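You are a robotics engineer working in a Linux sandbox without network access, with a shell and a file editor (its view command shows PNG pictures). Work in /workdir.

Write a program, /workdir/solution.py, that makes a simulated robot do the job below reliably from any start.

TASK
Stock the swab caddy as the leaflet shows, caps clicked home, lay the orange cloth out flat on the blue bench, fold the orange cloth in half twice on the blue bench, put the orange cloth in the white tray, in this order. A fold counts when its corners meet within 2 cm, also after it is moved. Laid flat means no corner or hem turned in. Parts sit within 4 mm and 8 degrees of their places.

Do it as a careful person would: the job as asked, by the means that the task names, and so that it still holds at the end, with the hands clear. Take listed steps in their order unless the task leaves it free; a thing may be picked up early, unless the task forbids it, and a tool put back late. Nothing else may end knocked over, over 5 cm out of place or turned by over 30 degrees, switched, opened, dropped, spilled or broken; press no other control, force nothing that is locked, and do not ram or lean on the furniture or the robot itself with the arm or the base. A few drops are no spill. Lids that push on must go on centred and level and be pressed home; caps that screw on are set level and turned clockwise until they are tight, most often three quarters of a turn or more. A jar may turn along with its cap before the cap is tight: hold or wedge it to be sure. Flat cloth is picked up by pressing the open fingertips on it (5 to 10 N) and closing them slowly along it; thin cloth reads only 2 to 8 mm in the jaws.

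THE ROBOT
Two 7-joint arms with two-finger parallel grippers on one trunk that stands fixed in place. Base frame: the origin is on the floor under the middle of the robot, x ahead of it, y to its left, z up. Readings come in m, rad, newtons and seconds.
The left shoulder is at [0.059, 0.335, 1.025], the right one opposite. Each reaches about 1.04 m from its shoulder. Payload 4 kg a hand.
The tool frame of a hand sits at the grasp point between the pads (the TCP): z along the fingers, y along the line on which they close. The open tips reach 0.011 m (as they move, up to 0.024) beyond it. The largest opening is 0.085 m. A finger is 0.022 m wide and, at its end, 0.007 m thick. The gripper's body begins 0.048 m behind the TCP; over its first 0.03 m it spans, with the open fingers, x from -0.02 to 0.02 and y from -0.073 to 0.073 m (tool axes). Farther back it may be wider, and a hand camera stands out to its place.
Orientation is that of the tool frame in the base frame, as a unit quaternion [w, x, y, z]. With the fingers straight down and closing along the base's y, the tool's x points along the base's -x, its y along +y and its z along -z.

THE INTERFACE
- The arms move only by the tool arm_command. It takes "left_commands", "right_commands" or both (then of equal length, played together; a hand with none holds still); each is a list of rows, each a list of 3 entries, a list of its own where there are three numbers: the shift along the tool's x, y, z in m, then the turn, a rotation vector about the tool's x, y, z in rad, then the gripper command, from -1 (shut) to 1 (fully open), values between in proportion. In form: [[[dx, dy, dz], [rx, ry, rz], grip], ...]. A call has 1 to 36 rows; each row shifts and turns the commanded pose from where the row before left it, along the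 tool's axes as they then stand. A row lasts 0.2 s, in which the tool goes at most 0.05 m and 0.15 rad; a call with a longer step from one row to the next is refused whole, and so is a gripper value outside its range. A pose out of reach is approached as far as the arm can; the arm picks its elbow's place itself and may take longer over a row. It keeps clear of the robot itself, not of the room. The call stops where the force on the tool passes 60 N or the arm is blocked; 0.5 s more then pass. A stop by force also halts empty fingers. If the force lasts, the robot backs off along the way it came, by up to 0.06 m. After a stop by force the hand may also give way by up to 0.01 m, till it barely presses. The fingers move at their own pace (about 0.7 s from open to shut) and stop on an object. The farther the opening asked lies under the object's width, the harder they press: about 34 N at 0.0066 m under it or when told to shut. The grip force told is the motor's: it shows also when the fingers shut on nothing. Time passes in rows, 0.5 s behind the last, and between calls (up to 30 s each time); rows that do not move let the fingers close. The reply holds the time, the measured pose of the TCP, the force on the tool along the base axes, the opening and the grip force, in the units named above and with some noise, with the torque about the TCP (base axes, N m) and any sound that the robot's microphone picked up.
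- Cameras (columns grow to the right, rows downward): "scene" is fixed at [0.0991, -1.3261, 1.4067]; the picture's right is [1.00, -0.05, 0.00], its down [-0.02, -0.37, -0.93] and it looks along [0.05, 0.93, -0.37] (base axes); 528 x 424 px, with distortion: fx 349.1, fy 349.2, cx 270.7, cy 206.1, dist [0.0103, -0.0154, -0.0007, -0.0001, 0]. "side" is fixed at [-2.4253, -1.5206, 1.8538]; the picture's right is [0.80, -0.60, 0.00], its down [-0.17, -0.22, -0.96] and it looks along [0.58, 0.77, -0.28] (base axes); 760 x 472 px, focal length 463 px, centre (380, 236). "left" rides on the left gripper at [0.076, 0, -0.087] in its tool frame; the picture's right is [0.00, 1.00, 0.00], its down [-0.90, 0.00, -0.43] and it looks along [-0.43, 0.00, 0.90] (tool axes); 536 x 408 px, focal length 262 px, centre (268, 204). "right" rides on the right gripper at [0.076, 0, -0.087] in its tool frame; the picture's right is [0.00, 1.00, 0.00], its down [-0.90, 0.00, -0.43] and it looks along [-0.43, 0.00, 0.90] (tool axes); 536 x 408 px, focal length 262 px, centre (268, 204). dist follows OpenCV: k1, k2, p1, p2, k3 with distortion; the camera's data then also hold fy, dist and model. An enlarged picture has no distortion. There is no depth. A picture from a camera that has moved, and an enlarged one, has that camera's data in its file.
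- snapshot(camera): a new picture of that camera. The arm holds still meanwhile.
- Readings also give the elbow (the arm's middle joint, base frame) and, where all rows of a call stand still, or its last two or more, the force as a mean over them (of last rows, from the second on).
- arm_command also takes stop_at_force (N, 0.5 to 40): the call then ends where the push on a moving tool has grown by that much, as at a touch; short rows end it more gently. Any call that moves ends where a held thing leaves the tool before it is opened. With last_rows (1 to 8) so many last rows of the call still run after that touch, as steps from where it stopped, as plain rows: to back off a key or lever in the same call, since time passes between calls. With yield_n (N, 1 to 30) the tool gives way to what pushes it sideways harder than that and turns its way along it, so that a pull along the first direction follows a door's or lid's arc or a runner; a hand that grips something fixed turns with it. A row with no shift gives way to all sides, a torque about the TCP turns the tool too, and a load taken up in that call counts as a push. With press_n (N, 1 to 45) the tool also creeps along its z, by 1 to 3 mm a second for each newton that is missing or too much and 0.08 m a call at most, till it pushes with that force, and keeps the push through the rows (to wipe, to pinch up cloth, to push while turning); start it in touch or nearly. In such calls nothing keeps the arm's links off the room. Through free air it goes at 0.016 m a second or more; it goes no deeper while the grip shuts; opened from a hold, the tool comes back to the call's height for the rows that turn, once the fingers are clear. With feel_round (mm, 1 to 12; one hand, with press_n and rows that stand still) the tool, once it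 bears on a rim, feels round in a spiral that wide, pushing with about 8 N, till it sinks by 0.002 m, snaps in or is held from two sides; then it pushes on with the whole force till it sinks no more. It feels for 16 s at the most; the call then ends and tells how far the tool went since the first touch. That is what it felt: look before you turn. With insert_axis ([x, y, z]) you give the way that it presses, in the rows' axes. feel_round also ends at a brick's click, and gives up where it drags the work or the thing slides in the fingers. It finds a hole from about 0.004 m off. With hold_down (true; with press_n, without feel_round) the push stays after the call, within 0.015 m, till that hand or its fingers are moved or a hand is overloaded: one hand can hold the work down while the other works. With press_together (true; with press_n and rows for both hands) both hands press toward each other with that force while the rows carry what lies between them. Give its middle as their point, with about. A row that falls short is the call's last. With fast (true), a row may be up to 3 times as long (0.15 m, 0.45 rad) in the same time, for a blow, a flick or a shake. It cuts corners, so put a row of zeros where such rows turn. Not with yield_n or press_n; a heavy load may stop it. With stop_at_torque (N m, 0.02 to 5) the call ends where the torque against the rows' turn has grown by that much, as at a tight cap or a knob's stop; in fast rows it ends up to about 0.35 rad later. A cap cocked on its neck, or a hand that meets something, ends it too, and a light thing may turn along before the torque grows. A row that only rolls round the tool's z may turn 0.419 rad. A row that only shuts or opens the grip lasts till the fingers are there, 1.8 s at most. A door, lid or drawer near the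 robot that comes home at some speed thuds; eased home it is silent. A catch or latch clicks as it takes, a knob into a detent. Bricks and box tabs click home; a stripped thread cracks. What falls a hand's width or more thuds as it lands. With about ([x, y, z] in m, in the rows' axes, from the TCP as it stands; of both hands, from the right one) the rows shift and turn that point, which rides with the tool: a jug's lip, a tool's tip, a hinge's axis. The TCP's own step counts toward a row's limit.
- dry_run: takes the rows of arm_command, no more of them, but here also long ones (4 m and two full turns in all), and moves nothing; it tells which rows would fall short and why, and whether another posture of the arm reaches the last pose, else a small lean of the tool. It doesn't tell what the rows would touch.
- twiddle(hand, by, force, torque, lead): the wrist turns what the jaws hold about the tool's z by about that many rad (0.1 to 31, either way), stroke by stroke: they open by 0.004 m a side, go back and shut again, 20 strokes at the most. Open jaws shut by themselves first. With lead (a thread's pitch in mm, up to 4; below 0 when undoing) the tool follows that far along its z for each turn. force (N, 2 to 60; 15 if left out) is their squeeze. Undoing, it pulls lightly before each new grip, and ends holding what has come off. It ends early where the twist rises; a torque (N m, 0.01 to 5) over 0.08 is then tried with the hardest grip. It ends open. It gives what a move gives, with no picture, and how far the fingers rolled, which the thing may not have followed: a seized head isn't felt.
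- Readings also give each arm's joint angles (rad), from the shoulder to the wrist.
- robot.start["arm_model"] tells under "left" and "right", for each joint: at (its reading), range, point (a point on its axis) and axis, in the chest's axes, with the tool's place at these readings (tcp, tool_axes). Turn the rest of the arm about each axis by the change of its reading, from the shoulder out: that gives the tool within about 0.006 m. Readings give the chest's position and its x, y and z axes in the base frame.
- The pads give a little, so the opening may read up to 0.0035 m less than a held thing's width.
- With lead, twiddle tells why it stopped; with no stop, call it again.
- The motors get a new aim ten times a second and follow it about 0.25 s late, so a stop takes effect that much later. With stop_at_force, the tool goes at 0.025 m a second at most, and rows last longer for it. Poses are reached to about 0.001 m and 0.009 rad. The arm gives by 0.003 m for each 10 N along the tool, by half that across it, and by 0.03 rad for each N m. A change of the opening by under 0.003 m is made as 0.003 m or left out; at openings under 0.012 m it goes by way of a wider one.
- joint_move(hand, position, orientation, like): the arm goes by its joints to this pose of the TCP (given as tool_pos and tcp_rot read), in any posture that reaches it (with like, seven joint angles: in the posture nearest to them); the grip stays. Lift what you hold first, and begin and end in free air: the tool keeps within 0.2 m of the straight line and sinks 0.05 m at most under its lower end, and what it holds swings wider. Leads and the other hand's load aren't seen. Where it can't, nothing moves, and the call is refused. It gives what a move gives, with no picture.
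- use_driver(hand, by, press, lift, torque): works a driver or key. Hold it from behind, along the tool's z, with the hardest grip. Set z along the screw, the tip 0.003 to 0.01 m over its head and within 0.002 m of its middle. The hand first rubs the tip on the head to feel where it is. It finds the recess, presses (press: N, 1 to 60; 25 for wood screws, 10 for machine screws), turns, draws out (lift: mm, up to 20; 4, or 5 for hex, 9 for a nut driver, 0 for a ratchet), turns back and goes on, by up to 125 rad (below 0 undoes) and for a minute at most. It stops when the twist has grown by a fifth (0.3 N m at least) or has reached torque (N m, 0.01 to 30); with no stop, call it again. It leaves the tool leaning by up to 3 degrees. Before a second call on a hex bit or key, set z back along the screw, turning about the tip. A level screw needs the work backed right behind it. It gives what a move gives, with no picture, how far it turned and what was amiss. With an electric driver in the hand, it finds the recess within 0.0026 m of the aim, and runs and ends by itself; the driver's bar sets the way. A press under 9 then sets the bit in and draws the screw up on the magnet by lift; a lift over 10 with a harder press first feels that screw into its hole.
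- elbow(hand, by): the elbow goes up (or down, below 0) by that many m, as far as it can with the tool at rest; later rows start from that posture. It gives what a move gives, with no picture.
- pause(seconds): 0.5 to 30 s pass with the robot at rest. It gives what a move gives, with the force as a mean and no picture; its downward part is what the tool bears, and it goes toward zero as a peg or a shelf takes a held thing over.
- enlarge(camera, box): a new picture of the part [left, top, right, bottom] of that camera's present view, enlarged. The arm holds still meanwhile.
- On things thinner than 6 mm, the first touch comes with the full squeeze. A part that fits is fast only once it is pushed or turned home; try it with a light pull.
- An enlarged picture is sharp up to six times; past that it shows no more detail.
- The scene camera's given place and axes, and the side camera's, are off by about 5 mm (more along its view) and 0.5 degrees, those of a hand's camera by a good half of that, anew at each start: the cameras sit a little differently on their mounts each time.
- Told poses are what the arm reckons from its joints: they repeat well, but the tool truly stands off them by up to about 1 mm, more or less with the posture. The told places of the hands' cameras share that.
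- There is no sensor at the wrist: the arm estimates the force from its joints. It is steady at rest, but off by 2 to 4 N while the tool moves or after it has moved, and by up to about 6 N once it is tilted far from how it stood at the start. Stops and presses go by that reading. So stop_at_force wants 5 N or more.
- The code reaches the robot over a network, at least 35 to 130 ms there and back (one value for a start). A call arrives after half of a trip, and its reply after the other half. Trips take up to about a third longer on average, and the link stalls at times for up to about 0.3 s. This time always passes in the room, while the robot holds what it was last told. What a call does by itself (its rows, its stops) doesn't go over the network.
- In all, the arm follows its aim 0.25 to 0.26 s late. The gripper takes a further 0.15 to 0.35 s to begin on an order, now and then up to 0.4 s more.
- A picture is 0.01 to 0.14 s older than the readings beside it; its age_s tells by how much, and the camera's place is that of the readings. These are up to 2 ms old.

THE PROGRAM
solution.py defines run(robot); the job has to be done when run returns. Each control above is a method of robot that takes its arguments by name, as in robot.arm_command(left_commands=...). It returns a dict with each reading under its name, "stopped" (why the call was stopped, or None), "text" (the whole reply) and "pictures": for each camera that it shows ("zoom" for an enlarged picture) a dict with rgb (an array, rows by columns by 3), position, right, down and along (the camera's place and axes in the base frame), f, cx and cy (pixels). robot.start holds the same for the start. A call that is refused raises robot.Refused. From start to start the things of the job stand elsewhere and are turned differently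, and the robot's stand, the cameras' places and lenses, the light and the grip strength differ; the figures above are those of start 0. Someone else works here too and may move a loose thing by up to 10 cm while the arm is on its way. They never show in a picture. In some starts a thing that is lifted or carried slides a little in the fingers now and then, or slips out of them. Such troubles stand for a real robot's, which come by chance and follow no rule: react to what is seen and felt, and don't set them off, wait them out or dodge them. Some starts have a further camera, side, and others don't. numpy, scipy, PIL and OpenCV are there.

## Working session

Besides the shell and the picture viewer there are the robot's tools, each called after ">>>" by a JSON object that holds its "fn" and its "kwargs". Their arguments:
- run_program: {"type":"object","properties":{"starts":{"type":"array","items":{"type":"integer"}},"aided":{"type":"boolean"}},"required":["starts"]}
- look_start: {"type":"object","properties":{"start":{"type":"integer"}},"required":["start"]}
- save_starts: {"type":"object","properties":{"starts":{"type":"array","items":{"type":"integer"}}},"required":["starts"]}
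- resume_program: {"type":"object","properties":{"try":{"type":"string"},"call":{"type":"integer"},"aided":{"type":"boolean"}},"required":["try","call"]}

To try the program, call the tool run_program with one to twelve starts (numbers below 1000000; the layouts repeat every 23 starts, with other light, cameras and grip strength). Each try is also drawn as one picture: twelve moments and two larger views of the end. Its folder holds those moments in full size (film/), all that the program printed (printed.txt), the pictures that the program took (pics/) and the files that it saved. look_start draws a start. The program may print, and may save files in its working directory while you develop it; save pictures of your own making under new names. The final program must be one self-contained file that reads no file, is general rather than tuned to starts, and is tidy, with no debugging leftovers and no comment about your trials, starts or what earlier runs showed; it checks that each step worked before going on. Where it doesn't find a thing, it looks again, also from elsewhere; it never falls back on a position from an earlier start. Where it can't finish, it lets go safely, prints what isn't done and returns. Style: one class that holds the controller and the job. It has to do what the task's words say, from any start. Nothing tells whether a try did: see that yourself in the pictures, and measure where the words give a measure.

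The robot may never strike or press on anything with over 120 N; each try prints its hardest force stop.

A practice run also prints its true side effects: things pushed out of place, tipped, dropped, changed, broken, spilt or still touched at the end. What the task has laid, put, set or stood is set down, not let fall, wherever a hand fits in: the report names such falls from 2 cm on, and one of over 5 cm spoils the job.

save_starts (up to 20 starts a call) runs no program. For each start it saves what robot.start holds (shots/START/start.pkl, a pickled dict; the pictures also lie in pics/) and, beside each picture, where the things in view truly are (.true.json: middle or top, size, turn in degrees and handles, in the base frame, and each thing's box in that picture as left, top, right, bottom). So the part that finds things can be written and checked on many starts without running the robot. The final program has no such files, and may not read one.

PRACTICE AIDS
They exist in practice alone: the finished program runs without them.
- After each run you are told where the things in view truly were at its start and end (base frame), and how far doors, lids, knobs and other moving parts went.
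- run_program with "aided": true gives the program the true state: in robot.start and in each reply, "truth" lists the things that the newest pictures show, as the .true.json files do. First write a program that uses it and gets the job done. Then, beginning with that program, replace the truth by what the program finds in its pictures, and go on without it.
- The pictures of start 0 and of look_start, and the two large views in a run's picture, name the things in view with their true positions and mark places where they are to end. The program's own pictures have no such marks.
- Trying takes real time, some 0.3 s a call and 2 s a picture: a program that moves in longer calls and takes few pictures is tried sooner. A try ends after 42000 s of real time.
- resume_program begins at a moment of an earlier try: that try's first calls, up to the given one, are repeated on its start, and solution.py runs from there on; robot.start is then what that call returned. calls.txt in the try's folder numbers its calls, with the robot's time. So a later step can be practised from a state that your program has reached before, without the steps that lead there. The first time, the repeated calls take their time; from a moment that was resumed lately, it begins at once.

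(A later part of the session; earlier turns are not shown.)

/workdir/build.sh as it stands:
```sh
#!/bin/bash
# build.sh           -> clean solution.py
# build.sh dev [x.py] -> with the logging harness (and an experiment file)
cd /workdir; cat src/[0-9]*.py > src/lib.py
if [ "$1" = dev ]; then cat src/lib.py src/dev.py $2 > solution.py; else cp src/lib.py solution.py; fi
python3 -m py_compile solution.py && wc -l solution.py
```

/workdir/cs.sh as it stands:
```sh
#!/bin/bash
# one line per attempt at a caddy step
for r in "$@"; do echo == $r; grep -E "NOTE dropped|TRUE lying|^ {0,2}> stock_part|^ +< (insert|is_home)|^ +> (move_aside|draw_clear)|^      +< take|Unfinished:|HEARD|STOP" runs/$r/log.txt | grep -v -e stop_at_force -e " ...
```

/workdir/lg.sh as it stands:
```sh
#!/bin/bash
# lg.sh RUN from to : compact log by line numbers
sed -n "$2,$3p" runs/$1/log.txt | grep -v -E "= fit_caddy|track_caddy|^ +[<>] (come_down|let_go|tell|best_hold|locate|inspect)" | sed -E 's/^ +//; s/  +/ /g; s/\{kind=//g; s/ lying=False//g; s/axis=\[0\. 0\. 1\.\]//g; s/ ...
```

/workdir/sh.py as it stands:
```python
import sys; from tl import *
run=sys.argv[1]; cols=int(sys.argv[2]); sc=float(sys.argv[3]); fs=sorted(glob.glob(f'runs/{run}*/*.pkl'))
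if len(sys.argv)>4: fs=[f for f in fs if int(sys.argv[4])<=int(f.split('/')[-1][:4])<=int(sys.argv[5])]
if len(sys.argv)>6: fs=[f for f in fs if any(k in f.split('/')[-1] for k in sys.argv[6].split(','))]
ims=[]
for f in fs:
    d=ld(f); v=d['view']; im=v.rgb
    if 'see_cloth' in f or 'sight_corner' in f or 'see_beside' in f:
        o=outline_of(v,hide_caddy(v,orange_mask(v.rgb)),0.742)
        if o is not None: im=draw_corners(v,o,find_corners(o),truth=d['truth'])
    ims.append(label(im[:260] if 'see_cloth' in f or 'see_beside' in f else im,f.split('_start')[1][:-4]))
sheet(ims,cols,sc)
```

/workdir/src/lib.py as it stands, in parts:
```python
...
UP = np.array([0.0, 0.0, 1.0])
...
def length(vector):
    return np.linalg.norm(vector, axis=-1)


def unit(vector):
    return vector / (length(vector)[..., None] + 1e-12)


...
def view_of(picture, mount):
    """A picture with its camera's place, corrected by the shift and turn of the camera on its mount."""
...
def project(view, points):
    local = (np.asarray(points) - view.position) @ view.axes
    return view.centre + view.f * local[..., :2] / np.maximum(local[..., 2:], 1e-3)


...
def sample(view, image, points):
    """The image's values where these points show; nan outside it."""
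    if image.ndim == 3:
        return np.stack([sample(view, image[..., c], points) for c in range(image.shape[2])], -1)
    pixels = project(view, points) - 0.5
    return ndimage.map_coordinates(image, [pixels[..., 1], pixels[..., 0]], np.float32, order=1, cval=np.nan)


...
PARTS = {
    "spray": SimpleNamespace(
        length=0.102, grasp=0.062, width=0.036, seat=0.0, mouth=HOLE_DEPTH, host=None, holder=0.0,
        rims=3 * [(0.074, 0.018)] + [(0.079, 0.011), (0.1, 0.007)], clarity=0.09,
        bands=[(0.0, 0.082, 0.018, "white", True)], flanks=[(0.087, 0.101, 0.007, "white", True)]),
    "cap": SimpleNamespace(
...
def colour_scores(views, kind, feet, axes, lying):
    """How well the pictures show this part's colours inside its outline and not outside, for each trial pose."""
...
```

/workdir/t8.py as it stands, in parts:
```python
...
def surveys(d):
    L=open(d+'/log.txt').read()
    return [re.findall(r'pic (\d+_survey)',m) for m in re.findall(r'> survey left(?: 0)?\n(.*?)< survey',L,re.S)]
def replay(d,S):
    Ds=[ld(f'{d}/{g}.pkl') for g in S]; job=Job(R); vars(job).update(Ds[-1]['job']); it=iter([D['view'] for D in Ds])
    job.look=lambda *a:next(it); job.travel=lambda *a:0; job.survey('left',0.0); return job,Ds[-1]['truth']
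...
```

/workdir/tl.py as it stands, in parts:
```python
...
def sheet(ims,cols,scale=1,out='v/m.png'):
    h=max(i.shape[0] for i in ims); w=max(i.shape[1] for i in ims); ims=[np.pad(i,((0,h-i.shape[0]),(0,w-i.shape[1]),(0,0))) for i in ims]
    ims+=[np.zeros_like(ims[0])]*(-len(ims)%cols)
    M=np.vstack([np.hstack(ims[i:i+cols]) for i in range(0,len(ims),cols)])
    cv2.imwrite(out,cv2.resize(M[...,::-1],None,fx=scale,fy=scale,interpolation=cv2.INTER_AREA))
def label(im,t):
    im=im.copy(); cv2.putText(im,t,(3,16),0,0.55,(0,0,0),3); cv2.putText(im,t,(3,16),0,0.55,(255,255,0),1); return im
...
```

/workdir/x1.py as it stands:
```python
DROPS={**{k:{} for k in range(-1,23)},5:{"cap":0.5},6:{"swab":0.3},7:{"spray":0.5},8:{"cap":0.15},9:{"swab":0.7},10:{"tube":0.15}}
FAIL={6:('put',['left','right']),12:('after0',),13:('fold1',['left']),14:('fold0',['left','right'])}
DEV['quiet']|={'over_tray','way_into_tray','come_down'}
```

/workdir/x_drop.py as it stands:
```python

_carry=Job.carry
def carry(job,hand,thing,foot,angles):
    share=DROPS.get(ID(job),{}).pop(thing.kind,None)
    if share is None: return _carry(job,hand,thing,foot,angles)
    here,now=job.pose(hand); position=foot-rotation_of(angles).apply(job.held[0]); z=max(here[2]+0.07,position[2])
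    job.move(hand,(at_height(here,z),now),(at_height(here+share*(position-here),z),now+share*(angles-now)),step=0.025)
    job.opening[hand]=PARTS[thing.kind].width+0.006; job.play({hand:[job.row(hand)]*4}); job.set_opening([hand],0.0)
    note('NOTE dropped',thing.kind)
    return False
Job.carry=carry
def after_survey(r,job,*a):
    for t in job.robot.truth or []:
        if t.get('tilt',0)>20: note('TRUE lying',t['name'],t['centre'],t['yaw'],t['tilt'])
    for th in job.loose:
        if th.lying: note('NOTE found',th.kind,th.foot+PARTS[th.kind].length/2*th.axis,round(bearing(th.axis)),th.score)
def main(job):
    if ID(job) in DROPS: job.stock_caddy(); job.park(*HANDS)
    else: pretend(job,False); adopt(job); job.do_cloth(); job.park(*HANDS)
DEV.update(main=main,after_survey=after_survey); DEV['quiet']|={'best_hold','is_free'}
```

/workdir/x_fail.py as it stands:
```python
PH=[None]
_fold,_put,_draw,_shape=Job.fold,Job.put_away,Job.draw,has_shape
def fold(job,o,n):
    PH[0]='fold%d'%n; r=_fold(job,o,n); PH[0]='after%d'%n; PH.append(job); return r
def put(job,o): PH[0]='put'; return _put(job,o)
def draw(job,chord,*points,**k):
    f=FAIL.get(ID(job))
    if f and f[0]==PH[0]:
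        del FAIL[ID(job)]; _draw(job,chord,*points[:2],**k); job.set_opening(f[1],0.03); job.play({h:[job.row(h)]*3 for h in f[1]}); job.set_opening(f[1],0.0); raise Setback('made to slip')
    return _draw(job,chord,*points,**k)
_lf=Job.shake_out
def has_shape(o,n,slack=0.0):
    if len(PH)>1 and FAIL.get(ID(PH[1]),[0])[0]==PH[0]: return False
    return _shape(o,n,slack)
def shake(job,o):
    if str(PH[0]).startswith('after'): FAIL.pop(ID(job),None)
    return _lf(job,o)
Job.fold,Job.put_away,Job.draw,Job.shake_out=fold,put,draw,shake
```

View /workdir/v/m.png

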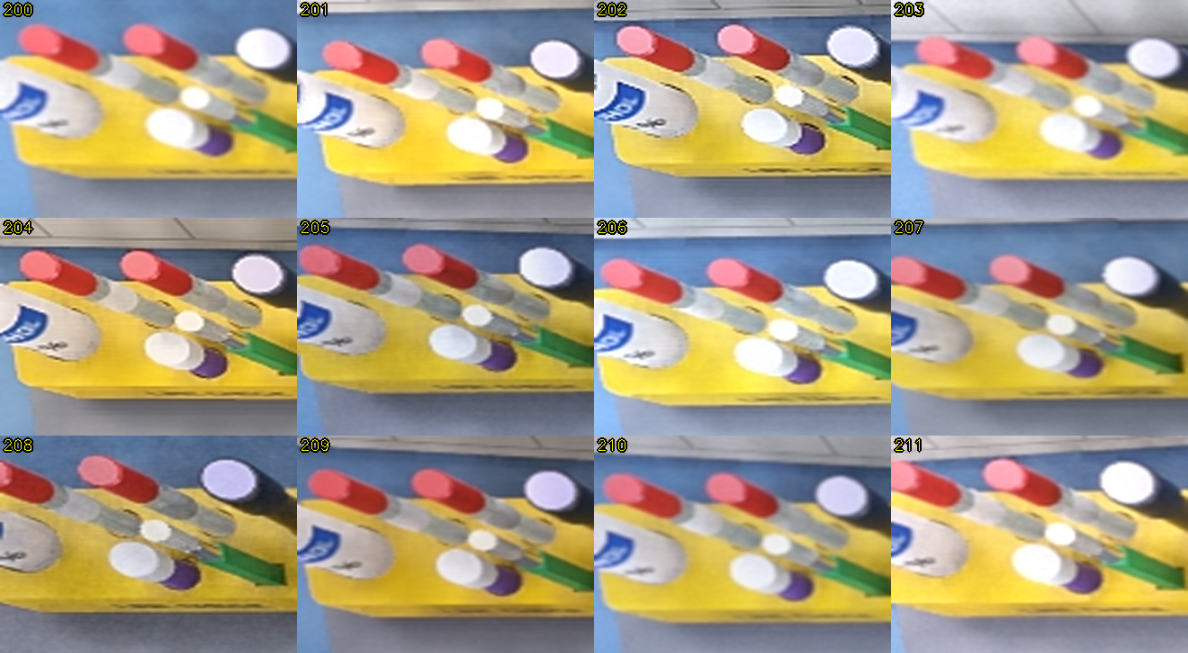

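```bash
cd /workdir && cat > chk2.py <<'E'
from tl import *
import json
def pic(f):
    j=json.load(open(f[:-4]+'.json')); j['rgb']=cv2.imread(f)[...,::-1].copy(); return view_of(j,np.zeros(6))
ims=[]; ims2=[]
for d in sorted(sum([glob.glob(f'runs/{r}*') for r in sys.argv[1:]],[])):
    fs=sorted(glob.glob(d+'/pics/*.png'),key=lambda f:int(f.split('/')[-1].split('_')[0])); last=None; sv=[]
    for f in fs:
        j=json.load(open(f[:-4]+'.json'))
        if f.endswith('right.png') and j['position'][2]>1.15 and j['position'][0]>0.6 and sv: break
        if f.endswith('left.png') and j['position'][0]>0.7: last=f
        if f.endswith('zoom.png') and j['position'][2]>1.08 and j['f']<450: sv.append(f)
    last=pic(last); c=np.int32(project(last,[0.81,0.33,0.84])); x=np.clip(c[0]-130,0,276); y=np.clip(c[1]-80,0,200)
    ims.append(label(last.rgb[y:y+190,x:x+260],d.split('start')[1]))
    for f in sv[3::3]: ims2.append(label(cv2.resize(pic(f).rgb[:330,80:-80],(260,228),interpolation=cv2.INTER_AREA),d.split('start')[1]+' '+f.split('/')[-1][:3]))
sheet(ims+ims2,6,1)
E
python3 chk2.py 076
```

```text
(no output)
```

View /workdir/v/m.png

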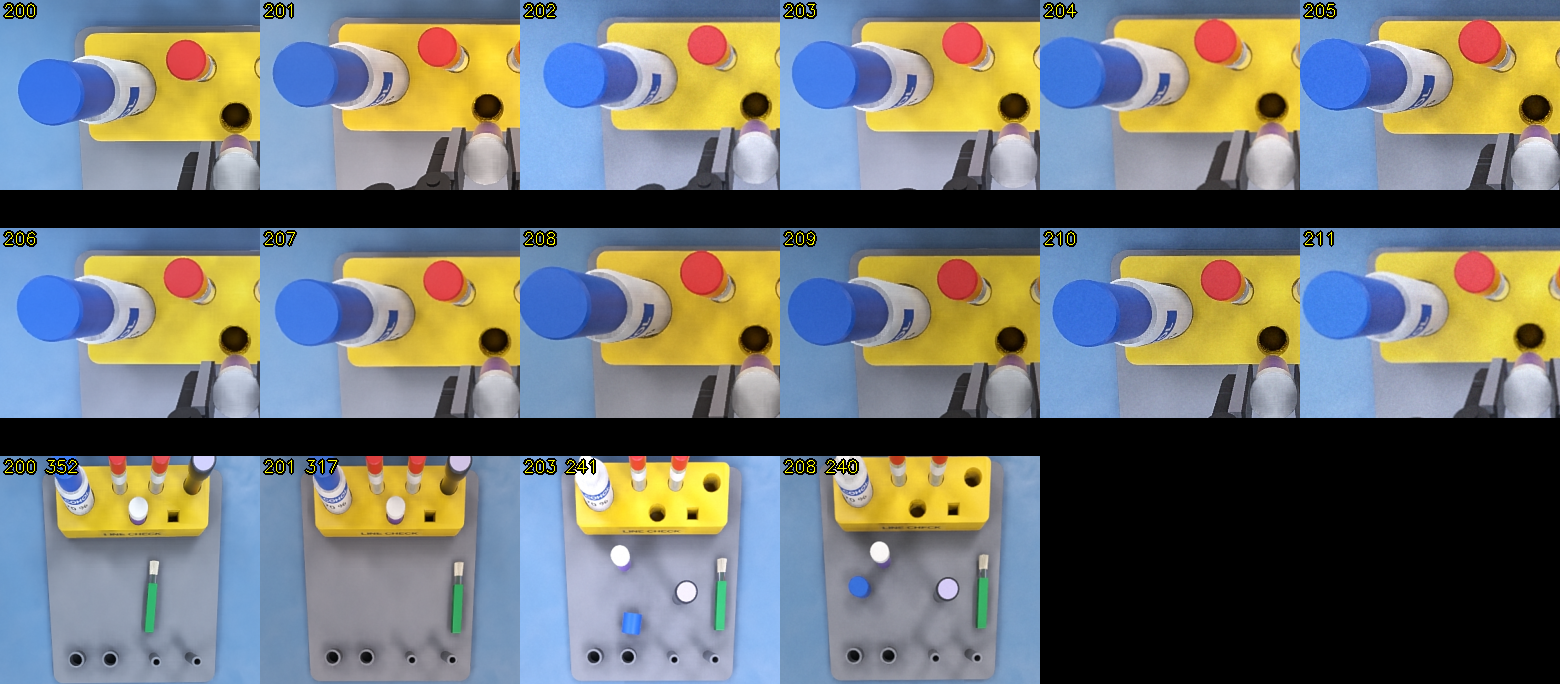

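```bash
cd /workdir && cp solution.py old/solution_076.py && sed -i '1s/.*/DROPS={k:{} for k in range(-1,23)}/' x1.py && ./build.sh dev "x_cl.py x1.py x_drop.py x_fail.py"
```

```text
1903 solution.py
```

>>> {"fn": "run_program", "kwargs": {"starts": [200,201,202,208,209], "aided": true}}

```text
start 200: the program ran to its end; ended at 397 s after 317 calls; force stops 0; side effects: none; picture: runs/077_start200/film.png
truly, at the start (base frame, m): alcohol spray middle [0.685, 0.375, 0.799], turned -90.0 degrees; swab tube middle [0.6, 0.375, 0.785], turned -90.0 degrees; swab tube middle [0.6, 0.325, 0.785], turned -90.0 degrees; inspection torch middle [0.685, 0.25, 0.79], turned -90.0 degrees; die brush middle [0.689, 0.19, 0.754], turned -90.0 degrees; test strip vial middle [0.733, 0.33, 0.776], turned -90.0 degrees; spray cap middle [0.685, 0.312, 0.762], turned -90.0 degrees; test swab middle [0.6, 0.257, 0.786], turned -90.0 degrees; test swab middle [0.603, 0.204, 0.786], turned -90.0 degrees; orange cloth middle [0.745, -0.082, 0.76], its own corners [[0.823, -0.037, 0.741], [0.801, -0.12, 0.741], [0.777, -0.111, 0.785], [0.708, 0.019, 0.741]], 24% lying open; blue bench top [0.81, 0.05, 0.74], turned -90.0 degrees; white tray top [0.704, -0.366, 0.744], turned -114.0 degrees
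truly, at the end (base frame, m): alcohol spray middle [0.809, 0.356, 0.805], turned -89.0 degrees; swab tube middle [0.824, 0.305, 0.791], turned -89.0 degrees; swab tube middle [0.825, 0.259, 0.791], turned -90.0 degrees; inspection torch middle [0.825, 0.212, 0.796], turned -88.0 degrees; die brush middle [0.79, 0.236, 0.805], turned -89.0 degrees; test strip vial middle [0.789, 0.282, 0.782], turned -90.0 degrees; spray cap middle [0.809, 0.356, 0.847], turned -90.0 degrees; test swab middle [0.824, 0.305, 0.811], turned -90.0 degrees; test swab middle [0.825, 0.259, 0.811], turned -90.0 degrees; orange cloth middle [0.745, -0.082, 0.76], its own corners [[0.823, -0.037, 0.741], [0.801, -0.12, 0.741], [0.777, -0.111, 0.785], [0.708, 0.019, 0.741]], 24% lying open; blue bench top [0.81, 0.05, 0.74], turned -90.0 degrees; white tray top [0.704, -0.366, 0.744], turned -114.0 degrees; caddy board middle [0.71, 0.287, 0.769], turned -89.0 degrees; cloth tray middle [0.704, -0.366, 0.752], turned -114.0 degrees; swab caddy middle [0.81, 0.289, 0.765], turned -89.0 degrees
truly, parts that move: pink mailer left inner wall turns from 90 (shut) to 0 (open) degrees: 0 at the start, 0 to 0 on the way, 0 at the end; pink mailer left outer wall turns from 90 (shut) to 0 (open) degrees: -0 at the start, -0 to -0 on the way, -0 at the end; pink mailer front wall turns from 90 (shut) to 0 (open) degrees: 0 at the start, 0 to 0 on the way, 0 at the end

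start 201: the program ran to its end; ended at 382 s after 294 calls; force stops 0; side effects: none; picture: runs/077_start201/film.png
truly, at the start (base frame, m): alcohol spray middle [0.685, 0.375, 0.799], turned -90.0 degrees; swab tube middle [0.6, 0.375, 0.785], turned -90.0 degrees; swab tube middle [0.6, 0.325, 0.785], turned -90.0 degrees; inspection torch middle [0.685, 0.25, 0.79], turned -90.0 degrees; die brush middle [0.689, 0.19, 0.754], turned -90.0 degrees; test strip vial middle [0.733, 0.33, 0.776], turned -90.0 degrees; spray cap middle [0.685, 0.312, 0.762], turned -90.0 degrees; test swab middle [0.599, 0.258, 0.786], turned -90.0 degrees; test swab middle [0.602, 0.204, 0.786], turned -90.0 degrees; orange cloth middle [0.745, -0.081, 0.76], its own corners [[0.823, -0.037, 0.741], [0.801, -0.12, 0.741], [0.777, -0.111, 0.785], [0.708, 0.019, 0.741]], 24% lying open; blue bench top [0.81, 0.05, 0.74], turned -90.0 degrees; white tray top [0.69, -0.394, 0.744], turned -116.0 degrees; caddy board middle [0.71, 0.29, 0.769], turned -90.0 degrees; cloth tray middle [0.69, -0.394, 0.752], turned -116.0 degrees; swab caddy middle [0.81, 0.29, 0.765], turned -90.0 degrees
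truly, at the end (base frame, m): alcohol spray middle [0.809, 0.357, 0.805], turned -90.0 degrees; swab tube middle [0.824, 0.305, 0.791], turned -91.0 degrees; swab tube middle [0.824, 0.259, 0.791], turned -90.0 degrees; inspection torch middle [0.825, 0.213, 0.796], turned -89.0 degrees; die brush middle [0.789, 0.236, 0.804], turned -89.0 degrees; test strip vial middle [0.789, 0.282, 0.782], turned -100.0 degrees; spray cap middle [0.809, 0.357, 0.847], turned -90.0 degrees; test swab middle [0.824, 0.305, 0.811], turned -91.0 degrees; test swab middle [0.824, 0.259, 0.811], turned -94.0 degrees; orange cloth middle [0.745, -0.081, 0.76], its own corners [[0.823, -0.037, 0.741], [0.801, -0.12, 0.741], [0.777, -0.111, 0.785], [0.708, 0.019, 0.741]], 24% lying open; blue bench top [0.81, 0.05, 0.74], turned -90.0 degrees; white tray top [0.69, -0.394, 0.744], turned -116.0 degrees; caddy board middle [0.71, 0.287, 0.769], turned -89.0 degrees; cloth tray middle [0.69, -0.394, 0.752], turned -116.0 degrees; swab caddy middle [0.81, 0.289, 0.765], turned -89.0 degrees
truly, parts that move: pink mailer left inner wall turns from 90 (shut) to 0 (open) degrees: 0 at the start, 0 to 0 on the way, 0 at the end; pink mailer left outer wall turns from 90 (shut) to 0 (open) degrees: -0 at the start, -0 to -0 on the way, -0 at the end; pink mailer front wall turns from 90 (shut) to 0 (open) degrees: 0 at the start, 0 to 0 on the way, 0 at the end

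start 202: the program ran to its end; ended at 248 s after 187 calls; force stops 0; side effects: none; picture: runs/077_start202/film.png
truly, at the start (base frame, m): alcohol spray middle [0.685, 0.375, 0.799], turned -90.0 degrees; swab tube middle [0.6, 0.375, 0.785], turned -90.0 degrees; swab tube middle [0.6, 0.325, 0.785], turned -90.0 degrees; inspection torch middle [0.685, 0.25, 0.79], turned -90.0 degrees; die brush middle [0.689, 0.19, 0.754], turned -90.0 degrees; test strip vial middle [0.733, 0.33, 0.776], turned -90.0 degrees; spray cap middle [0.685, 0.312, 0.762], turned -90.0 degrees; test swab middle [0.599, 0.258, 0.786], turned -90.0 degrees; test swab middle [0.602, 0.204, 0.786], turned -90.0 degrees; orange cloth middle [0.745, -0.081, 0.76], its own corners [[0.823, -0.037, 0.741], [0.801, -0.12, 0.741], [0.777, -0.111, 0.785], [0.708, 0.019, 0.741]], 24% lying open; blue bench top [0.81, 0.05, 0.74], turned -90.0 degrees; white tray top [0.66, -0.36, 0.744], turned -107.0 degrees; cloth tray middle [0.66, -0.36, 0.752], turned -107.0 degrees; caddy board middle [0.71, 0.29, 0.769], turned -90.0 degrees; swab caddy middle [0.81, 0.29, 0.765], turned -90.0 degrees
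truly, at the end (base frame, m): alcohol spray middle [0.684, 0.373, 0.799], turned -89.0 degrees; swab tube middle [0.823, 0.305, 0.792], turned -92.0 degrees; swab tube middle [0.825, 0.259, 0.791], turned -89.0 degrees; inspection torch middle [0.685, 0.248, 0.79], turned -89.0 degrees; die brush middle [0.689, 0.188, 0.754], turned -90.0 degrees; test strip vial middle [0.732, 0.328, 0.776], turned -89.0 degrees; spray cap middle [0.685, 0.31, 0.762], turned -89.0 degrees; test swab middle [0.688, 0.344, 0.786], turned 113.0 degrees; test swab middle [0.823, 0.305, 0.811], turned -90.0 degrees; orange cloth middle [0.745, -0.081, 0.76], its own corners [[0.823, -0.037, 0.741], [0.801, -0.12, 0.741], [0.777, -0.111, 0.785], [0.708, 0.019, 0.741]], 24% lying open; blue bench top [0.81, 0.05, 0.74], turned -90.0 degrees; white tray top [0.66, -0.36, 0.744], turned -107.0 degrees; cloth tray middle [0.66, -0.36, 0.752], turned -107.0 degrees; caddy board middle [0.71, 0.288, 0.769], turned -89.0 degrees
truly, parts that move: pink mailer front wall turns from 90 (shut) to 0 (open) degrees: 0 at the start, 0 to 0 on the way, 0 at the end

start 208: the program ran to its end; ended at 410 s after 301 calls; force stops 0; side effects: none; picture: runs/077_start208/film.png
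truly, at the start (base frame, m): alcohol spray middle [0.685, 0.375, 0.799], turned -90.0 degrees; inspection torch middle [0.685, 0.25, 0.79], turned -90.0 degrees; die brush middle [0.689, 0.19, 0.754], turned -90.0 degrees; test strip vial middle [0.733, 0.33, 0.776], turned -90.0 degrees; test swab middle [0.599, 0.258, 0.786], turned -90.0 degrees; test swab middle [0.602, 0.204, 0.786], turned -90.0 degrees; orange cloth middle [0.745, -0.081, 0.76], its own corners [[0.823, -0.037, 0.741], [0.801, -0.12, 0.741], [0.777, -0.111, 0.785], [0.708, 0.019, 0.741]], 24% lying open; blue bench top [0.81, 0.05, 0.74], turned -90.0 degrees; white tray top [0.743, -0.4, 0.744], turned -65.0 degrees; cloth tray middle [0.743, -0.4, 0.752], turned -65.0 degrees
truly, at the end (base frame, m): alcohol spray middle [0.809, 0.358, 0.805], turned -90.0 degrees; swab tube middle [0.824, 0.305, 0.791], turned -89.0 degrees; swab tube middle [0.824, 0.26, 0.791], turned -89.0 degrees; inspection torch middle [0.825, 0.214, 0.796], turned -89.0 degrees; die brush middle [0.789, 0.237, 0.805], turned -89.0 degrees; test strip vial middle [0.789, 0.282, 0.782], turned -90.0 degrees; spray cap middle [0.809, 0.358, 0.847], turned -90.0 degrees; test swab middle [0.824, 0.305, 0.811], turned -91.0 degrees; test swab middle [0.824, 0.26, 0.811], turned -89.0 degrees; orange cloth middle [0.745, -0.081, 0.76], its own corners [[0.823, -0.037, 0.741], [0.801, -0.12, 0.741], [0.777, -0.111, 0.785], [0.708, 0.019, 0.741]], 24% lying open; blue bench top [0.81, 0.05, 0.74], turned -90.0 degrees; white tray top [0.743, -0.4, 0.744], turned -65.0 degrees; caddy board middle [0.71, 0.289, 0.769], turned -89.0 degrees; cloth tray middle [0.743, -0.4, 0.752], turned -65.0 degrees; swab caddy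 middle [0.81, 0.29, 0.765], turned -89.0 degrees
truly, parts that move: pink mailer left lid wing turns from 90 (shut) to 0 (open) degrees: 0 at the start, 0 to 0 on the way, 0 at the end; pink mailer front wall turns from 90 (shut) to 0 (open) degrees: 0 at the start, 0 to 0 on the way, 0 at the end; pink mailer lid turns from 90 (shut) to 0 (open) degrees: -0 at the start, -0 to -0 on the way, -0 at the end; pink mailer right front ear turns from 90 (shut) to 0 (open) degrees: -0 at the start, -0 to -0 on the way, -0 at the end

start 209: the program ran to its end; ended at 365 s after 287 calls; force stops 0; side effects: none; picture: runs/077_start209/film.png
truly, at the start (base frame, m): alcohol spray middle [0.685, 0.375, 0.799], turned -90.0 degrees; swab tube middle [0.6, 0.375, 0.785], turned -90.0 degrees; swab tube middle [0.6, 0.325, 0.785], turned -90.0 degrees; inspection torch middle [0.685, 0.25, 0.79], turned -90.0 degrees; die brush middle [0.689, 0.19, 0.754], turned -90.0 degrees; test strip vial middle [0.733, 0.33, 0.776], turned -90.0 degrees; spray cap middle [0.685, 0.312, 0.762], turned -90.0 degrees; test swab middle [0.6, 0.257, 0.786], turned -90.0 degrees; test swab middle [0.603, 0.204, 0.786], turned -90.0 degrees; orange cloth middle [0.745, -0.082, 0.76], its own corners [[0.823, -0.037, 0.741], [0.801, -0.12, 0.741], [0.777, -0.111, 0.785], [0.708, 0.019, 0.741]], 24% lying open; blue bench top [0.81, 0.05, 0.74], turned -90.0 degrees; white tray top [0.707, -0.367, 0.744], turned -63.0 degrees
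truly, at the end (base frame, m): alcohol spray middle [0.809, 0.357, 0.805], turned -89.0 degrees; swab tube middle [0.823, 0.305, 0.791], turned -90.0 degrees; swab tube middle [0.824, 0.259, 0.791], turned -88.0 degrees; inspection torch middle [0.825, 0.213, 0.796], turned -89.0 degrees; die brush middle [0.788, 0.235, 0.805], turned -89.0 degrees; test strip vial middle [0.789, 0.282, 0.782], turned -90.0 degrees; spray cap middle [0.809, 0.357, 0.847], turned -90.0 degrees; test swab middle [0.823, 0.305, 0.811], turned -90.0 degrees; test swab middle [0.824, 0.259, 0.811], turned -89.0 degrees; orange cloth middle [0.745, -0.082, 0.76], its own corners [[0.823, -0.037, 0.741], [0.801, -0.12, 0.741], [0.777, -0.111, 0.785], [0.708, 0.019, 0.741]], 24% lying open; blue bench top [0.81, 0.05, 0.74], turned -90.0 degrees; white tray top [0.707, -0.367, 0.744], turned -63.0 degrees; caddy board middle [0.71, 0.287, 0.769], turned -89.0 degrees; cloth tray middle [0.707, -0.367, 0.752], turned -63.0 degrees; swab caddy middle [0.81, 0.289, 0.765], turned -89.0 degrees
truly, parts that move: pink mailer left inner wall turns from 90 (shut) to 0 (open) degrees: 0 at the start, 0 to 0 on the way, 0 at the end; pink mailer left outer wall turns from 90 (shut) to 0 (open) degrees: -0 at the start, -0 to -0 on the way, -0 at the end; pink mailer front wall turns from 90 (shut) to 0 (open) degrees: 0 at the start, 0 to 0 on the way, 0 at the end
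```

```bash
cd /workdir && ./build.sh; cat > cs2.sh <<'E'
#!/bin/bash
# only the caddy steps with something unusual; also counts aims per insert
for r in "$@"; do ./cs.sh $r | grep -v -E "^[a-z]+: take T \|(#[0-9]+ HEARD snap \|)? insert T \| is_home T \|$" | grep -v '^$'; awk '/> insert/{k=$4; n=0} /> carry/{n++} /< insert/{printf "%s:%d ",substr(k,7),n} END{print ""}' runs/$r/log.txt; done
E
chmod +x cs2.sh; ./cs2.sh $(ls runs | grep ^077)
```

```text
1767 solution.py
== 077_start200
tube:4 tube:1 swab:1 swab:1 spray:1 cap:1 torch:1 vial:1 brush:1 
== 077_start201
tube:1 tube:2 swab:1 swab:1 spray:1 cap:1 torch:1 vial:1 brush:1 
== 077_start202
swab: take T |#114 HEARD thud | insert F | is_home F |
swab: test swab (0.688, 0.344, 0.786) 113 180 | take T |#154 HEARD snap | insert T | is_home T |
swab: test swab (0.688, 0.344, 0.786) 113 180 | test swab (0.688, 0.344, 0.786) 113 180 | test swab (0.688, 0.344, 0.786) 113 180 |<run_path>.Unfinished: the swab was not found |
tube:2 tube:1 swab:1 swab:1 
== 077_start208
tube:1 tube:3 swab:1 swab:1 spray:1 cap:1 torch:1 vial:1 brush:1 
== 077_start209
tube:1 tube:1 swab:1 swab:1 spray:1 cap:1 torch:1 vial:1 brush:1 
```

```bash
cd /workdir && n=$(grep -n "> insert" runs/077_start200/log.txt | head -1 | cut -d: -f1); ./lg.sh 077_start200 $((n-12)) $((n+72)) 150 | grep -v -E "pic |^[<>] (carry|aim)" ; n=$(grep -n "HEARD thud" runs/077_start202/log.txt | head -1 | cut -d: -f1); ./lg.sh 077_start202 $((n-5)) $((n+2)) 250
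```

```text
< sight True
#47 t79.0 l [0.5965, 0.3749, 0.8637] F[0.7, -2.6, -0.9] op 0.0293 
#48 t81.3 l [0.5959, 0.3758, 0.8219] F[-0.9, -1.5, 0.4] op 0.0293 stop_at_force=6 
> sight tube foot=[0.6006 0.3755 0.7473]  s=0.8003}
= find_rim (tube) [0.6002 0.3757 0.7473]
< sight True
#51 t83.2 l [0.5959, 0.3761, 0.8214] F[-1.1, -1.5, 0.2] op 0.0293 
#52 t84.6 l [0.5959, 0.376, 0.8215] F[-1.2, -2.3, 0.5] op 0.0167 
> in_tool [0.6002 0.3757 0.7473] [0. 0. 1.]
< in_tool [[-0.0211 0.0005 0.0713] [ 0.3389 -0.0027 -0.9408]]
< take True
> insert tube foot=[0.6002 0.3757 0.7473]  s=0.8003} left tube [ 0.1352 19.9999 0.0472]
#53 t88.6 l [0.8032, 0.3074, 0.8682] F[-0.8, -0.9, -1.1] op 0.0167 
= find_rim (tube) [0.8068 0.3083 0.7937]
= find_held (tube) ([0.8068 0.3083 0.7937], [0. 0. 1.])
> in_tool [0.8068 0.3083 0.7937] [0. 0. 1.]
< in_tool [[-0.0215 -0.0007 0.0712] [ 0.3445 0.0027 -0.9388]]
#58 t91.6 l [0.8199, 0.3048, 0.8674] F[-0.1, 0.5, -0.5] op 0.0167 
#59 t92.3 l [0.8198, 0.3056, 0.8674] F[0.2, 0.7, -0.2] op 0.0167 
#60 t93.9 l [0.8206, 0.3056, 0.8535] F[-1.8, -2.0, 0.4] op 0.0167 stop_at_force=6 STOP r5 touch
#61 t95.2 l [0.8207, 0.3055, 0.8536] F[-1.3, -0.7, -0.2] op 0.0167 stop_at_force=11 STOP r4 touch
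#62 t96.1 l [0.8206, 0.3057, 0.8672] F[-1.6, -0.4, -0.5] op 0.0167 
#63 t97.5 l [0.8023, 0.3072, 0.868] F[-1.8, -1.9, -0.2] op 0.0167 
#66 t99.4 l [0.8203, 0.3061, 0.8675] F[-0.3, -2.1, -0.1] op 0.0167 
#67 t100.1 l [0.8206, 0.3075, 0.868] F[-0.9, -2.1, 0.5] op 0.0167 
#68 t101.8 l [0.8207, 0.3064, 0.8536] F[-0.2, -0.1, -0.1] op 0.0167 stop_at_force=6 STOP r5 touch
#69 t103.0 l [0.8205, 0.3063, 0.8529] F[-0.5, -0.4, -0.2] op 0.0167 stop_at_force=11 STOP r4 touch
#70 t103.9 l [0.8205, 0.3066, 0.8673] F[-0.9, 0.7, -0.1] op 0.0167 
#71 t105.4 l [0.8025, 0.3066, 0.8685] F[-0.8, 1.5, -2.0] op 0.0167 
= find_rim (tube) [0.8074 0.3071 0.7939]
= find_held (tube) ([0.8074 0.3071 0.7939], [0. 0. 1.])
> in_tool [0.8074 0.3071 0.7939] [0. 0. 1.]
< in_tool [[-0.0205 -0.0007 0.0714] [ 0.3408 0.0027 -0.9401]]
#76 t108.6 l [0.8213, 0.306, 0.8672] F[-0.8, -0.9, -2.7] op 0.0167 
#77 t109.3 l [0.8209, 0.3047, 0.8677] F[-1.5, -1.0, -3.1] op 0.0167 
#78 t110.8 l [0.821, 0.3058, 0.8531] F[-1.9, -1.1, 0.1] op 0.0167 stop_at_force=6 STOP r5 touch
#79 t112.2 l [0.8209, 0.3059, 0.8528] F[-2.4, -0.5, -0.8] op 0.0167 stop_at_force=11 STOP r4 touch
#80 t113.1 l [0.8216, 0.3056, 0.8684] F[-1.4, -0.1, -0.3] op 0.0167 
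#81 t114.6 l [0.8017, 0.3058, 0.8674] F[0.9, 1.0, -1.7] op 0.0167 
= find_rim (tube) [0.8065 0.3067 0.7926]
= find_held (tube) ([0.8065 0.3067 0.7926], [0. 0. 1.])
> in_tool [0.8065 0.3067 0.7926] [0. 0. 1.]
< in_tool [[-0.0211 -0.0005 0.0714] [ 0.3426 -0.0009 -0.9395]]
#86 t117.7 l [0.818, 0.305, 0.867] F[0.3, 0.5, -1.8] op 0.0167 
#87 t118.5 l [0.819, 0.3054, 0.8682] F[-0.1, 1.3, -1.7] op 0.0167 
#88 t121.3 l [0.8199, 0.3059, 0.8275] F[0.1, -1.6, 0.2] op 0.0167 stop_at_force=6 STOP r11 touch
< insert True
#89 t122.5 l [0.8186, 0.3062, 0.8273] F[-0.2, -1.5, -0.5] op 0.0244 
> in_tool [0.5994 0.2552 0.7476] [0. 0. 1.]
< in_tool [[-0.0224 0.0016 0.076 ] [ 0.3389 -0.0059 -0.9408]]
< take True
> insert swab foot=[0.5994 0.2552 0.7476]  s=0.9795} left tube [-0.0405 20. -0.0142]
> carry swab foot=[0.5994 0.2552 0.7476]  s=0.9795} [0.8067 0.3063 0.8406] [-0.0405 20. -0.0142]
#114 t160.3 l [0.7045, 0.2836, 0.9252] F[0.6, 0.9, 0.0] op 0.0000 STOP r10 the held thing the tool; the comma HEARD thud
< carry False
< insert False
```

```bash
cd /workdir && python3 sh.py 077_start200 4 0.6 50 90 aim,sight; cp v/m.png v/m2.png; python3 sh.py 077_start202 3 0.8 116 130 survey
```

```text
(no output)
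```

View /workdir/v/m2.png

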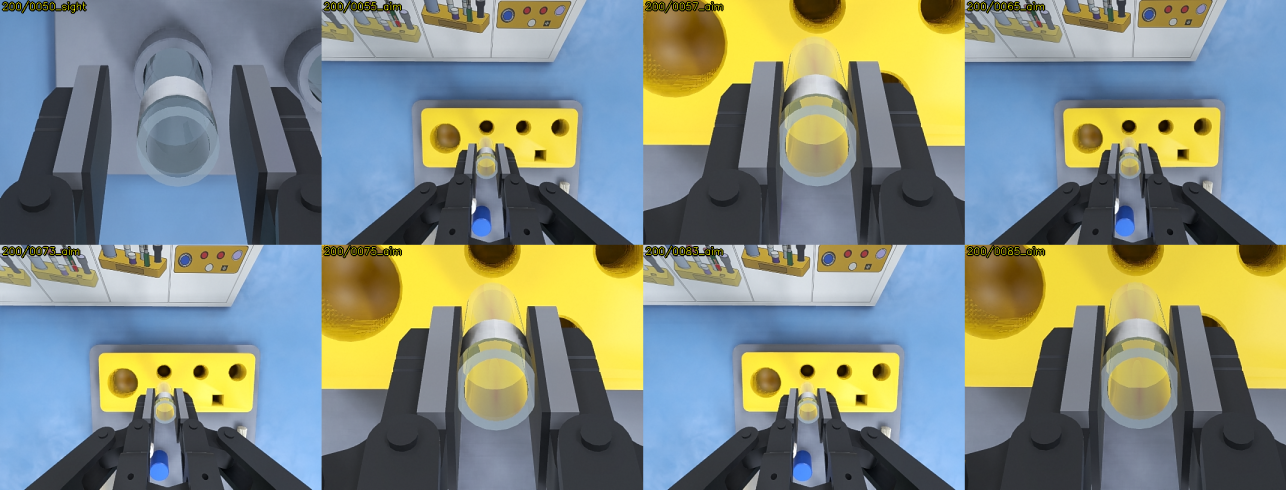

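View /workdir/v/m.png

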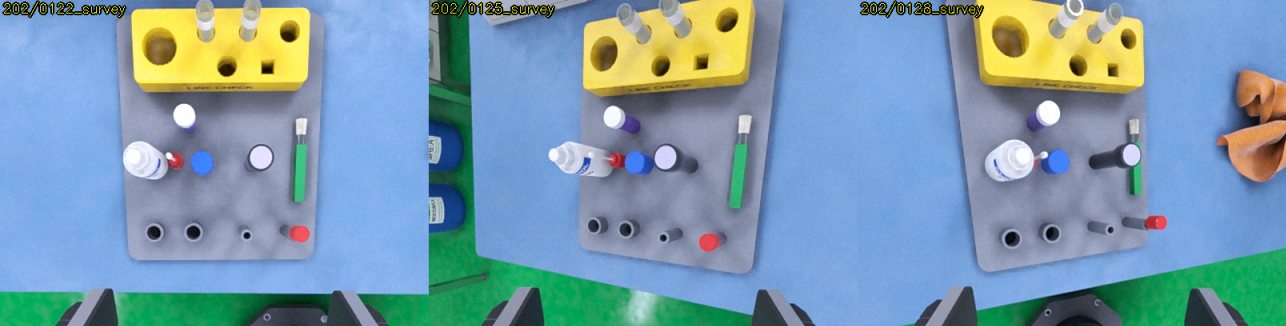

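```bash
cd /workdir && cat t10.py; ls runs | tail -150 | cut -c1-3 | uniq -c | tail -22 | tr '\n' ' '; grep -h "TRUE lying" runs/0[67]*/log.txt | awk '{t=$NF; if (t<80||t>100) print}' | sort | uniq -c | sort -rn | head -30
```

```text
from t8 import *
names={'spray':'alcohol spray','cap':'spray cap','brush':'die brush','swab':'test swab','vial':'test strip vial','torch':'inspection torch','tube':'swab tube'}
n=0
for d in sum([sorted(glob.glob(f'runs/{p}*')) for p in sys.argv[1:]],[]):
    if not glob.glob(d+'/log.txt'): continue
    for S in surveys(d)[:4]:
        if len(S)!=3: continue
        job,T=replay(d,S); n+=1; bad=[]
        for th in job.loose:
            c=th.foot+PARTS[th.kind].length/2*th.axis; e=min([length(c[:2]-t['centre'][:2]) for t in T if t['name']==names[th.kind]],default=1)
            if e>0.009: bad.append((th.kind,show(th),round(e*1000)))
        miss=9-len(job.stocked)-len(job.loose)
        if bad or miss: print(d,S[0],'missing',miss,bad)
print(n,'surveys')
      1 056       1 057       1 058       1 059       1 060       1 061       4 062       4 063       4 064       8 065      12 066       1 067      12 068      12 069       1 070      10 071       7 072      12 073       8 074       9 075      12 076       5 077       4       TRUE lying test swab (0.688, 0.344, 0.786) 113 180
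      2       TRUE lying spray cap (0.68, 0.355, 0.762) -147 180
      1       TRUE lying spray cap (0.682, 0.354, 0.762) -147 180
      1       TRUE lying spray cap (0.681, 0.354, 0.762) -146 180
      1       TRUE lying spray cap (0.679, 0.356, 0.762) -147 180
      1       TRUE lying spray cap (0.678, 0.359, 0.762) -148 180
      1       TRUE lying spray cap (0.678, 0.358, 0.762) -147 180
      1       TRUE lying spray cap (0.678, 0.357, 0.762) -148 180
      1       TRUE lying spray cap (0.677, 0.359, 0.762) -147 180
      1       TRUE lying spray cap (0.639, 0.397, 0.762) -77 180
      1       TRUE lying spray cap (0.639, 0.396, 0.762) -79 180
      1       TRUE lying spray cap (0.637, 0.397, 0.762) -75 180
      1       TRUE lying spray cap (0.637, 0.396, 0.762) -75 180
      1       TRUE lying die brush (0.742, 0.213, 0.775) -88 67
```

```bash
cd /workdir && cat > t19.py <<'E'
from t8 import *
names={'spray':'alcohol spray','cap':'spray cap','brush':'die brush','swab':'test swab','vial':'test strip vial','torch':'inspection torch','tube':'swab tube'}
def find_askew(views, kind, spots):
    """The pose at any tilt and height over these spots that fits the pictures best."""
    part = PARTS[kind]
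    low, high, _, colour, _ = part.bands[0]
    middle = (low + high) / 2
    points = (spots[:, None] + np.outer(np.arange(0.008, 0.07, 0.004), UP)).reshape(-1, 3)
    presence = sum(np.nan_to_num(sample(view, view.maps[colour], points)) for view in views)
    chance = np.random.default_rng(0)
    centres = points[chance.choice(np.argsort(-presence)[:400], 6000)]
    axes = unit(chance.normal(size=centres.shape))
    for spread in (0.004, 0.003, 0.002, 0.0015, 0.001, 0.0):
        scores = colour_scores(views, kind, centres - middle * axes, axes, True)
        keep = np.argsort(-scores)[:30].repeat(30)
        centres, axes = centres[keep], axes[keep]
        centres, axes = centres + spread * chance.normal(size=axes.shape), unit(axes + 60 * spread * chance.normal(size=axes.shape))
    return SimpleNamespace(kind=kind, foot=centres[0] - middle * axes[0], axis=axes[0], lying=True, score=scores.max())
_fp=lib.find_part; OUT=[]
def fp(views,kind,spots,lying,*a):
    r=_fp(views,kind,spots,lying,*a)
    if not lying: OUT.append([r])
    else: t=time.time(); OUT[-1]+=[r,find_askew(views,kind,spots),time.time()-t]
    return r
lib.find_part=fp
rows=[]
for d in sum([sorted(glob.glob(f'runs/{p}*')) for p in sys.argv[2:]],[]):
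    if not glob.glob(d+'/log.txt'): continue
    for S in surveys(d)[1:int(sys.argv[1])]:
        if len(S)!=3: continue
        OUT.clear(); job,T=replay(d,S)
        for u,l,a,t in OUT:
            c=a.foot+PARTS[a.kind].length/2*a.axis; tr=min([t for t in T if t['name']==names[a.kind]],key=lambda t:length(c-t['centre']),default=None)
            std=max(u.score,l.score-0.1); tilt=np.degrees(np.arccos(a.axis[2]))
            rows.append((d[5:],S[0][:4],a.kind,u.score,l.score,a.score,tilt,tr and tr.get('tilt',0),tr and 1000*length(c-tr['centre']),t))
            if a.score>max(u.score,l.score)+0.1 or (tr and 10<tr.get('tilt',0)%90<80) or std<0.35: print('%s %s %s up %.2f ly %.2f askew %.2f tilt %.0f true %s err %s t %.1f'%(rows[-1][:8]+(tr and round(rows[-1][8]),t)))
pickle.dump(rows,open('v/askew%s.pkl'%sys.argv[2],'wb')); print(len(rows))
E
(timeout 560 python3 t19.py 3 077 073 075 > v/a1.txt &  timeout 560 python3 t19.py 3 072 074 071 > v/a2.txt; wait); cat v/a1.txt v/a2.txt
```

```text
077_start202 0122 cap up 0.85 ly 0.71 askew 0.95 tilt 162 true 0 err 13 t 0.3
077_start202 0122 swab up 0.18 ly 0.32 askew 0.48 tilt 118 true 180 err 27 t 0.2
077_start202 0163 cap up 0.80 ly 0.69 askew 0.91 tilt 157 true 0 err 11 t 0.3
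077_start202 0163 swab up 0.19 ly 0.31 askew 0.47 tilt 118 true 180 err 27 t 0.3
073_start104 0142 tube up 0.84 ly 0.61 askew 0.76 tilt 104 true 102 err 5 t 0.7
073_start104 0142 tube up 0.30 ly 0.59 askew 0.71 tilt 106 true 102 err 2 t 0.6
073_start104 0227 tube up 0.32 ly 0.63 askew 0.75 tilt 98 true 98 err 4 t 0.2
073_start105 0142 tube up 0.83 ly 0.48 askew 0.77 tilt 116 true 119 err 4 t 0.3
073_start105 0142 tube up 0.33 ly 0.42 askew 0.74 tilt 118 true 119 err 2 t 0.4
073_start105 0187 tube up 0.34 ly 0.41 askew 0.75 tilt 119 true 118 err 4 t 0.4
075_start6 0144 cap up 0.73 ly 0.73 askew 0.99 tilt 132 true 0 err 15 t 0.1
075_start9 0124 cap up 0.84 ly 0.72 askew 0.97 tilt 159 true 0 err 20 t 0.2
075_start9 0142 cap up 0.85 ly 0.71 askew 0.96 tilt 159 true 0 err 19 t 0.2
139
072_start11 0098 tube up 0.24 ly 0.35 askew 0.32 tilt 140 true 0 err 178 t 0.3
98
```

```bash
cd /workdir && cmp solution.py old/solution_076.py && echo "solution.py = tested version 076"; python3 - <<'E'
import pickle,glob,numpy as np
rows=sum([pickle.load(open(f,'rb')) for f in glob.glob('v/askew*.pkl')],[])
for k in ('spray','cap','brush','swab','vial','torch','tube'):
    R=[r for r in rows if r[2]==k and r[7] is not None]
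    g=np.array([r[5]-max(r[3],r[4]) for r in R]); s=np.array([max(r[3],r[4]-0.1) for r in R])
    print(k,len(R),'gain pct',np.round(np.percentile(g,[0,50,90,100]),2),'std pct',np.round(np.percentile(s,[0,10,50]),2))
E
grep -l "spray cap.* 180$" runs/0[67]*/log.txt; grep -l "die brush (0.742, 0.213" runs/0[67]*/log.txt
```

```text
solution.py = tested version 076
spray 25 gain pct [-0.17 -0.1  -0.06 -0.05] std pct [0.69 0.7  0.79]
cap 33 gain pct [-0.    0.08  0.11  0.26] std pct [0.73 0.81 0.86]
brush 44 gain pct [-0.5   0.    0.03  0.05] std pct [0.76 0.79 0.82]
swab 45 gain pct [-0.23 -0.17  0.03  0.16] std pct [0.21 0.7  0.97]
vial 37 gain pct [-0.    0.01  0.02  0.05] std pct [0.54 0.73 0.79]
torch 36 gain pct [-0.31 -0.19 -0.1   0.02] std pct [0.54 0.58 0.66]
tube 17 gain pct [-0.42 -0.08  0.2   0.34] std pct [0.25 0.34 0.58]
runs/066_start3/log.txt
runs/072_start0/log.txt
runs/068_start2/log.txt
```

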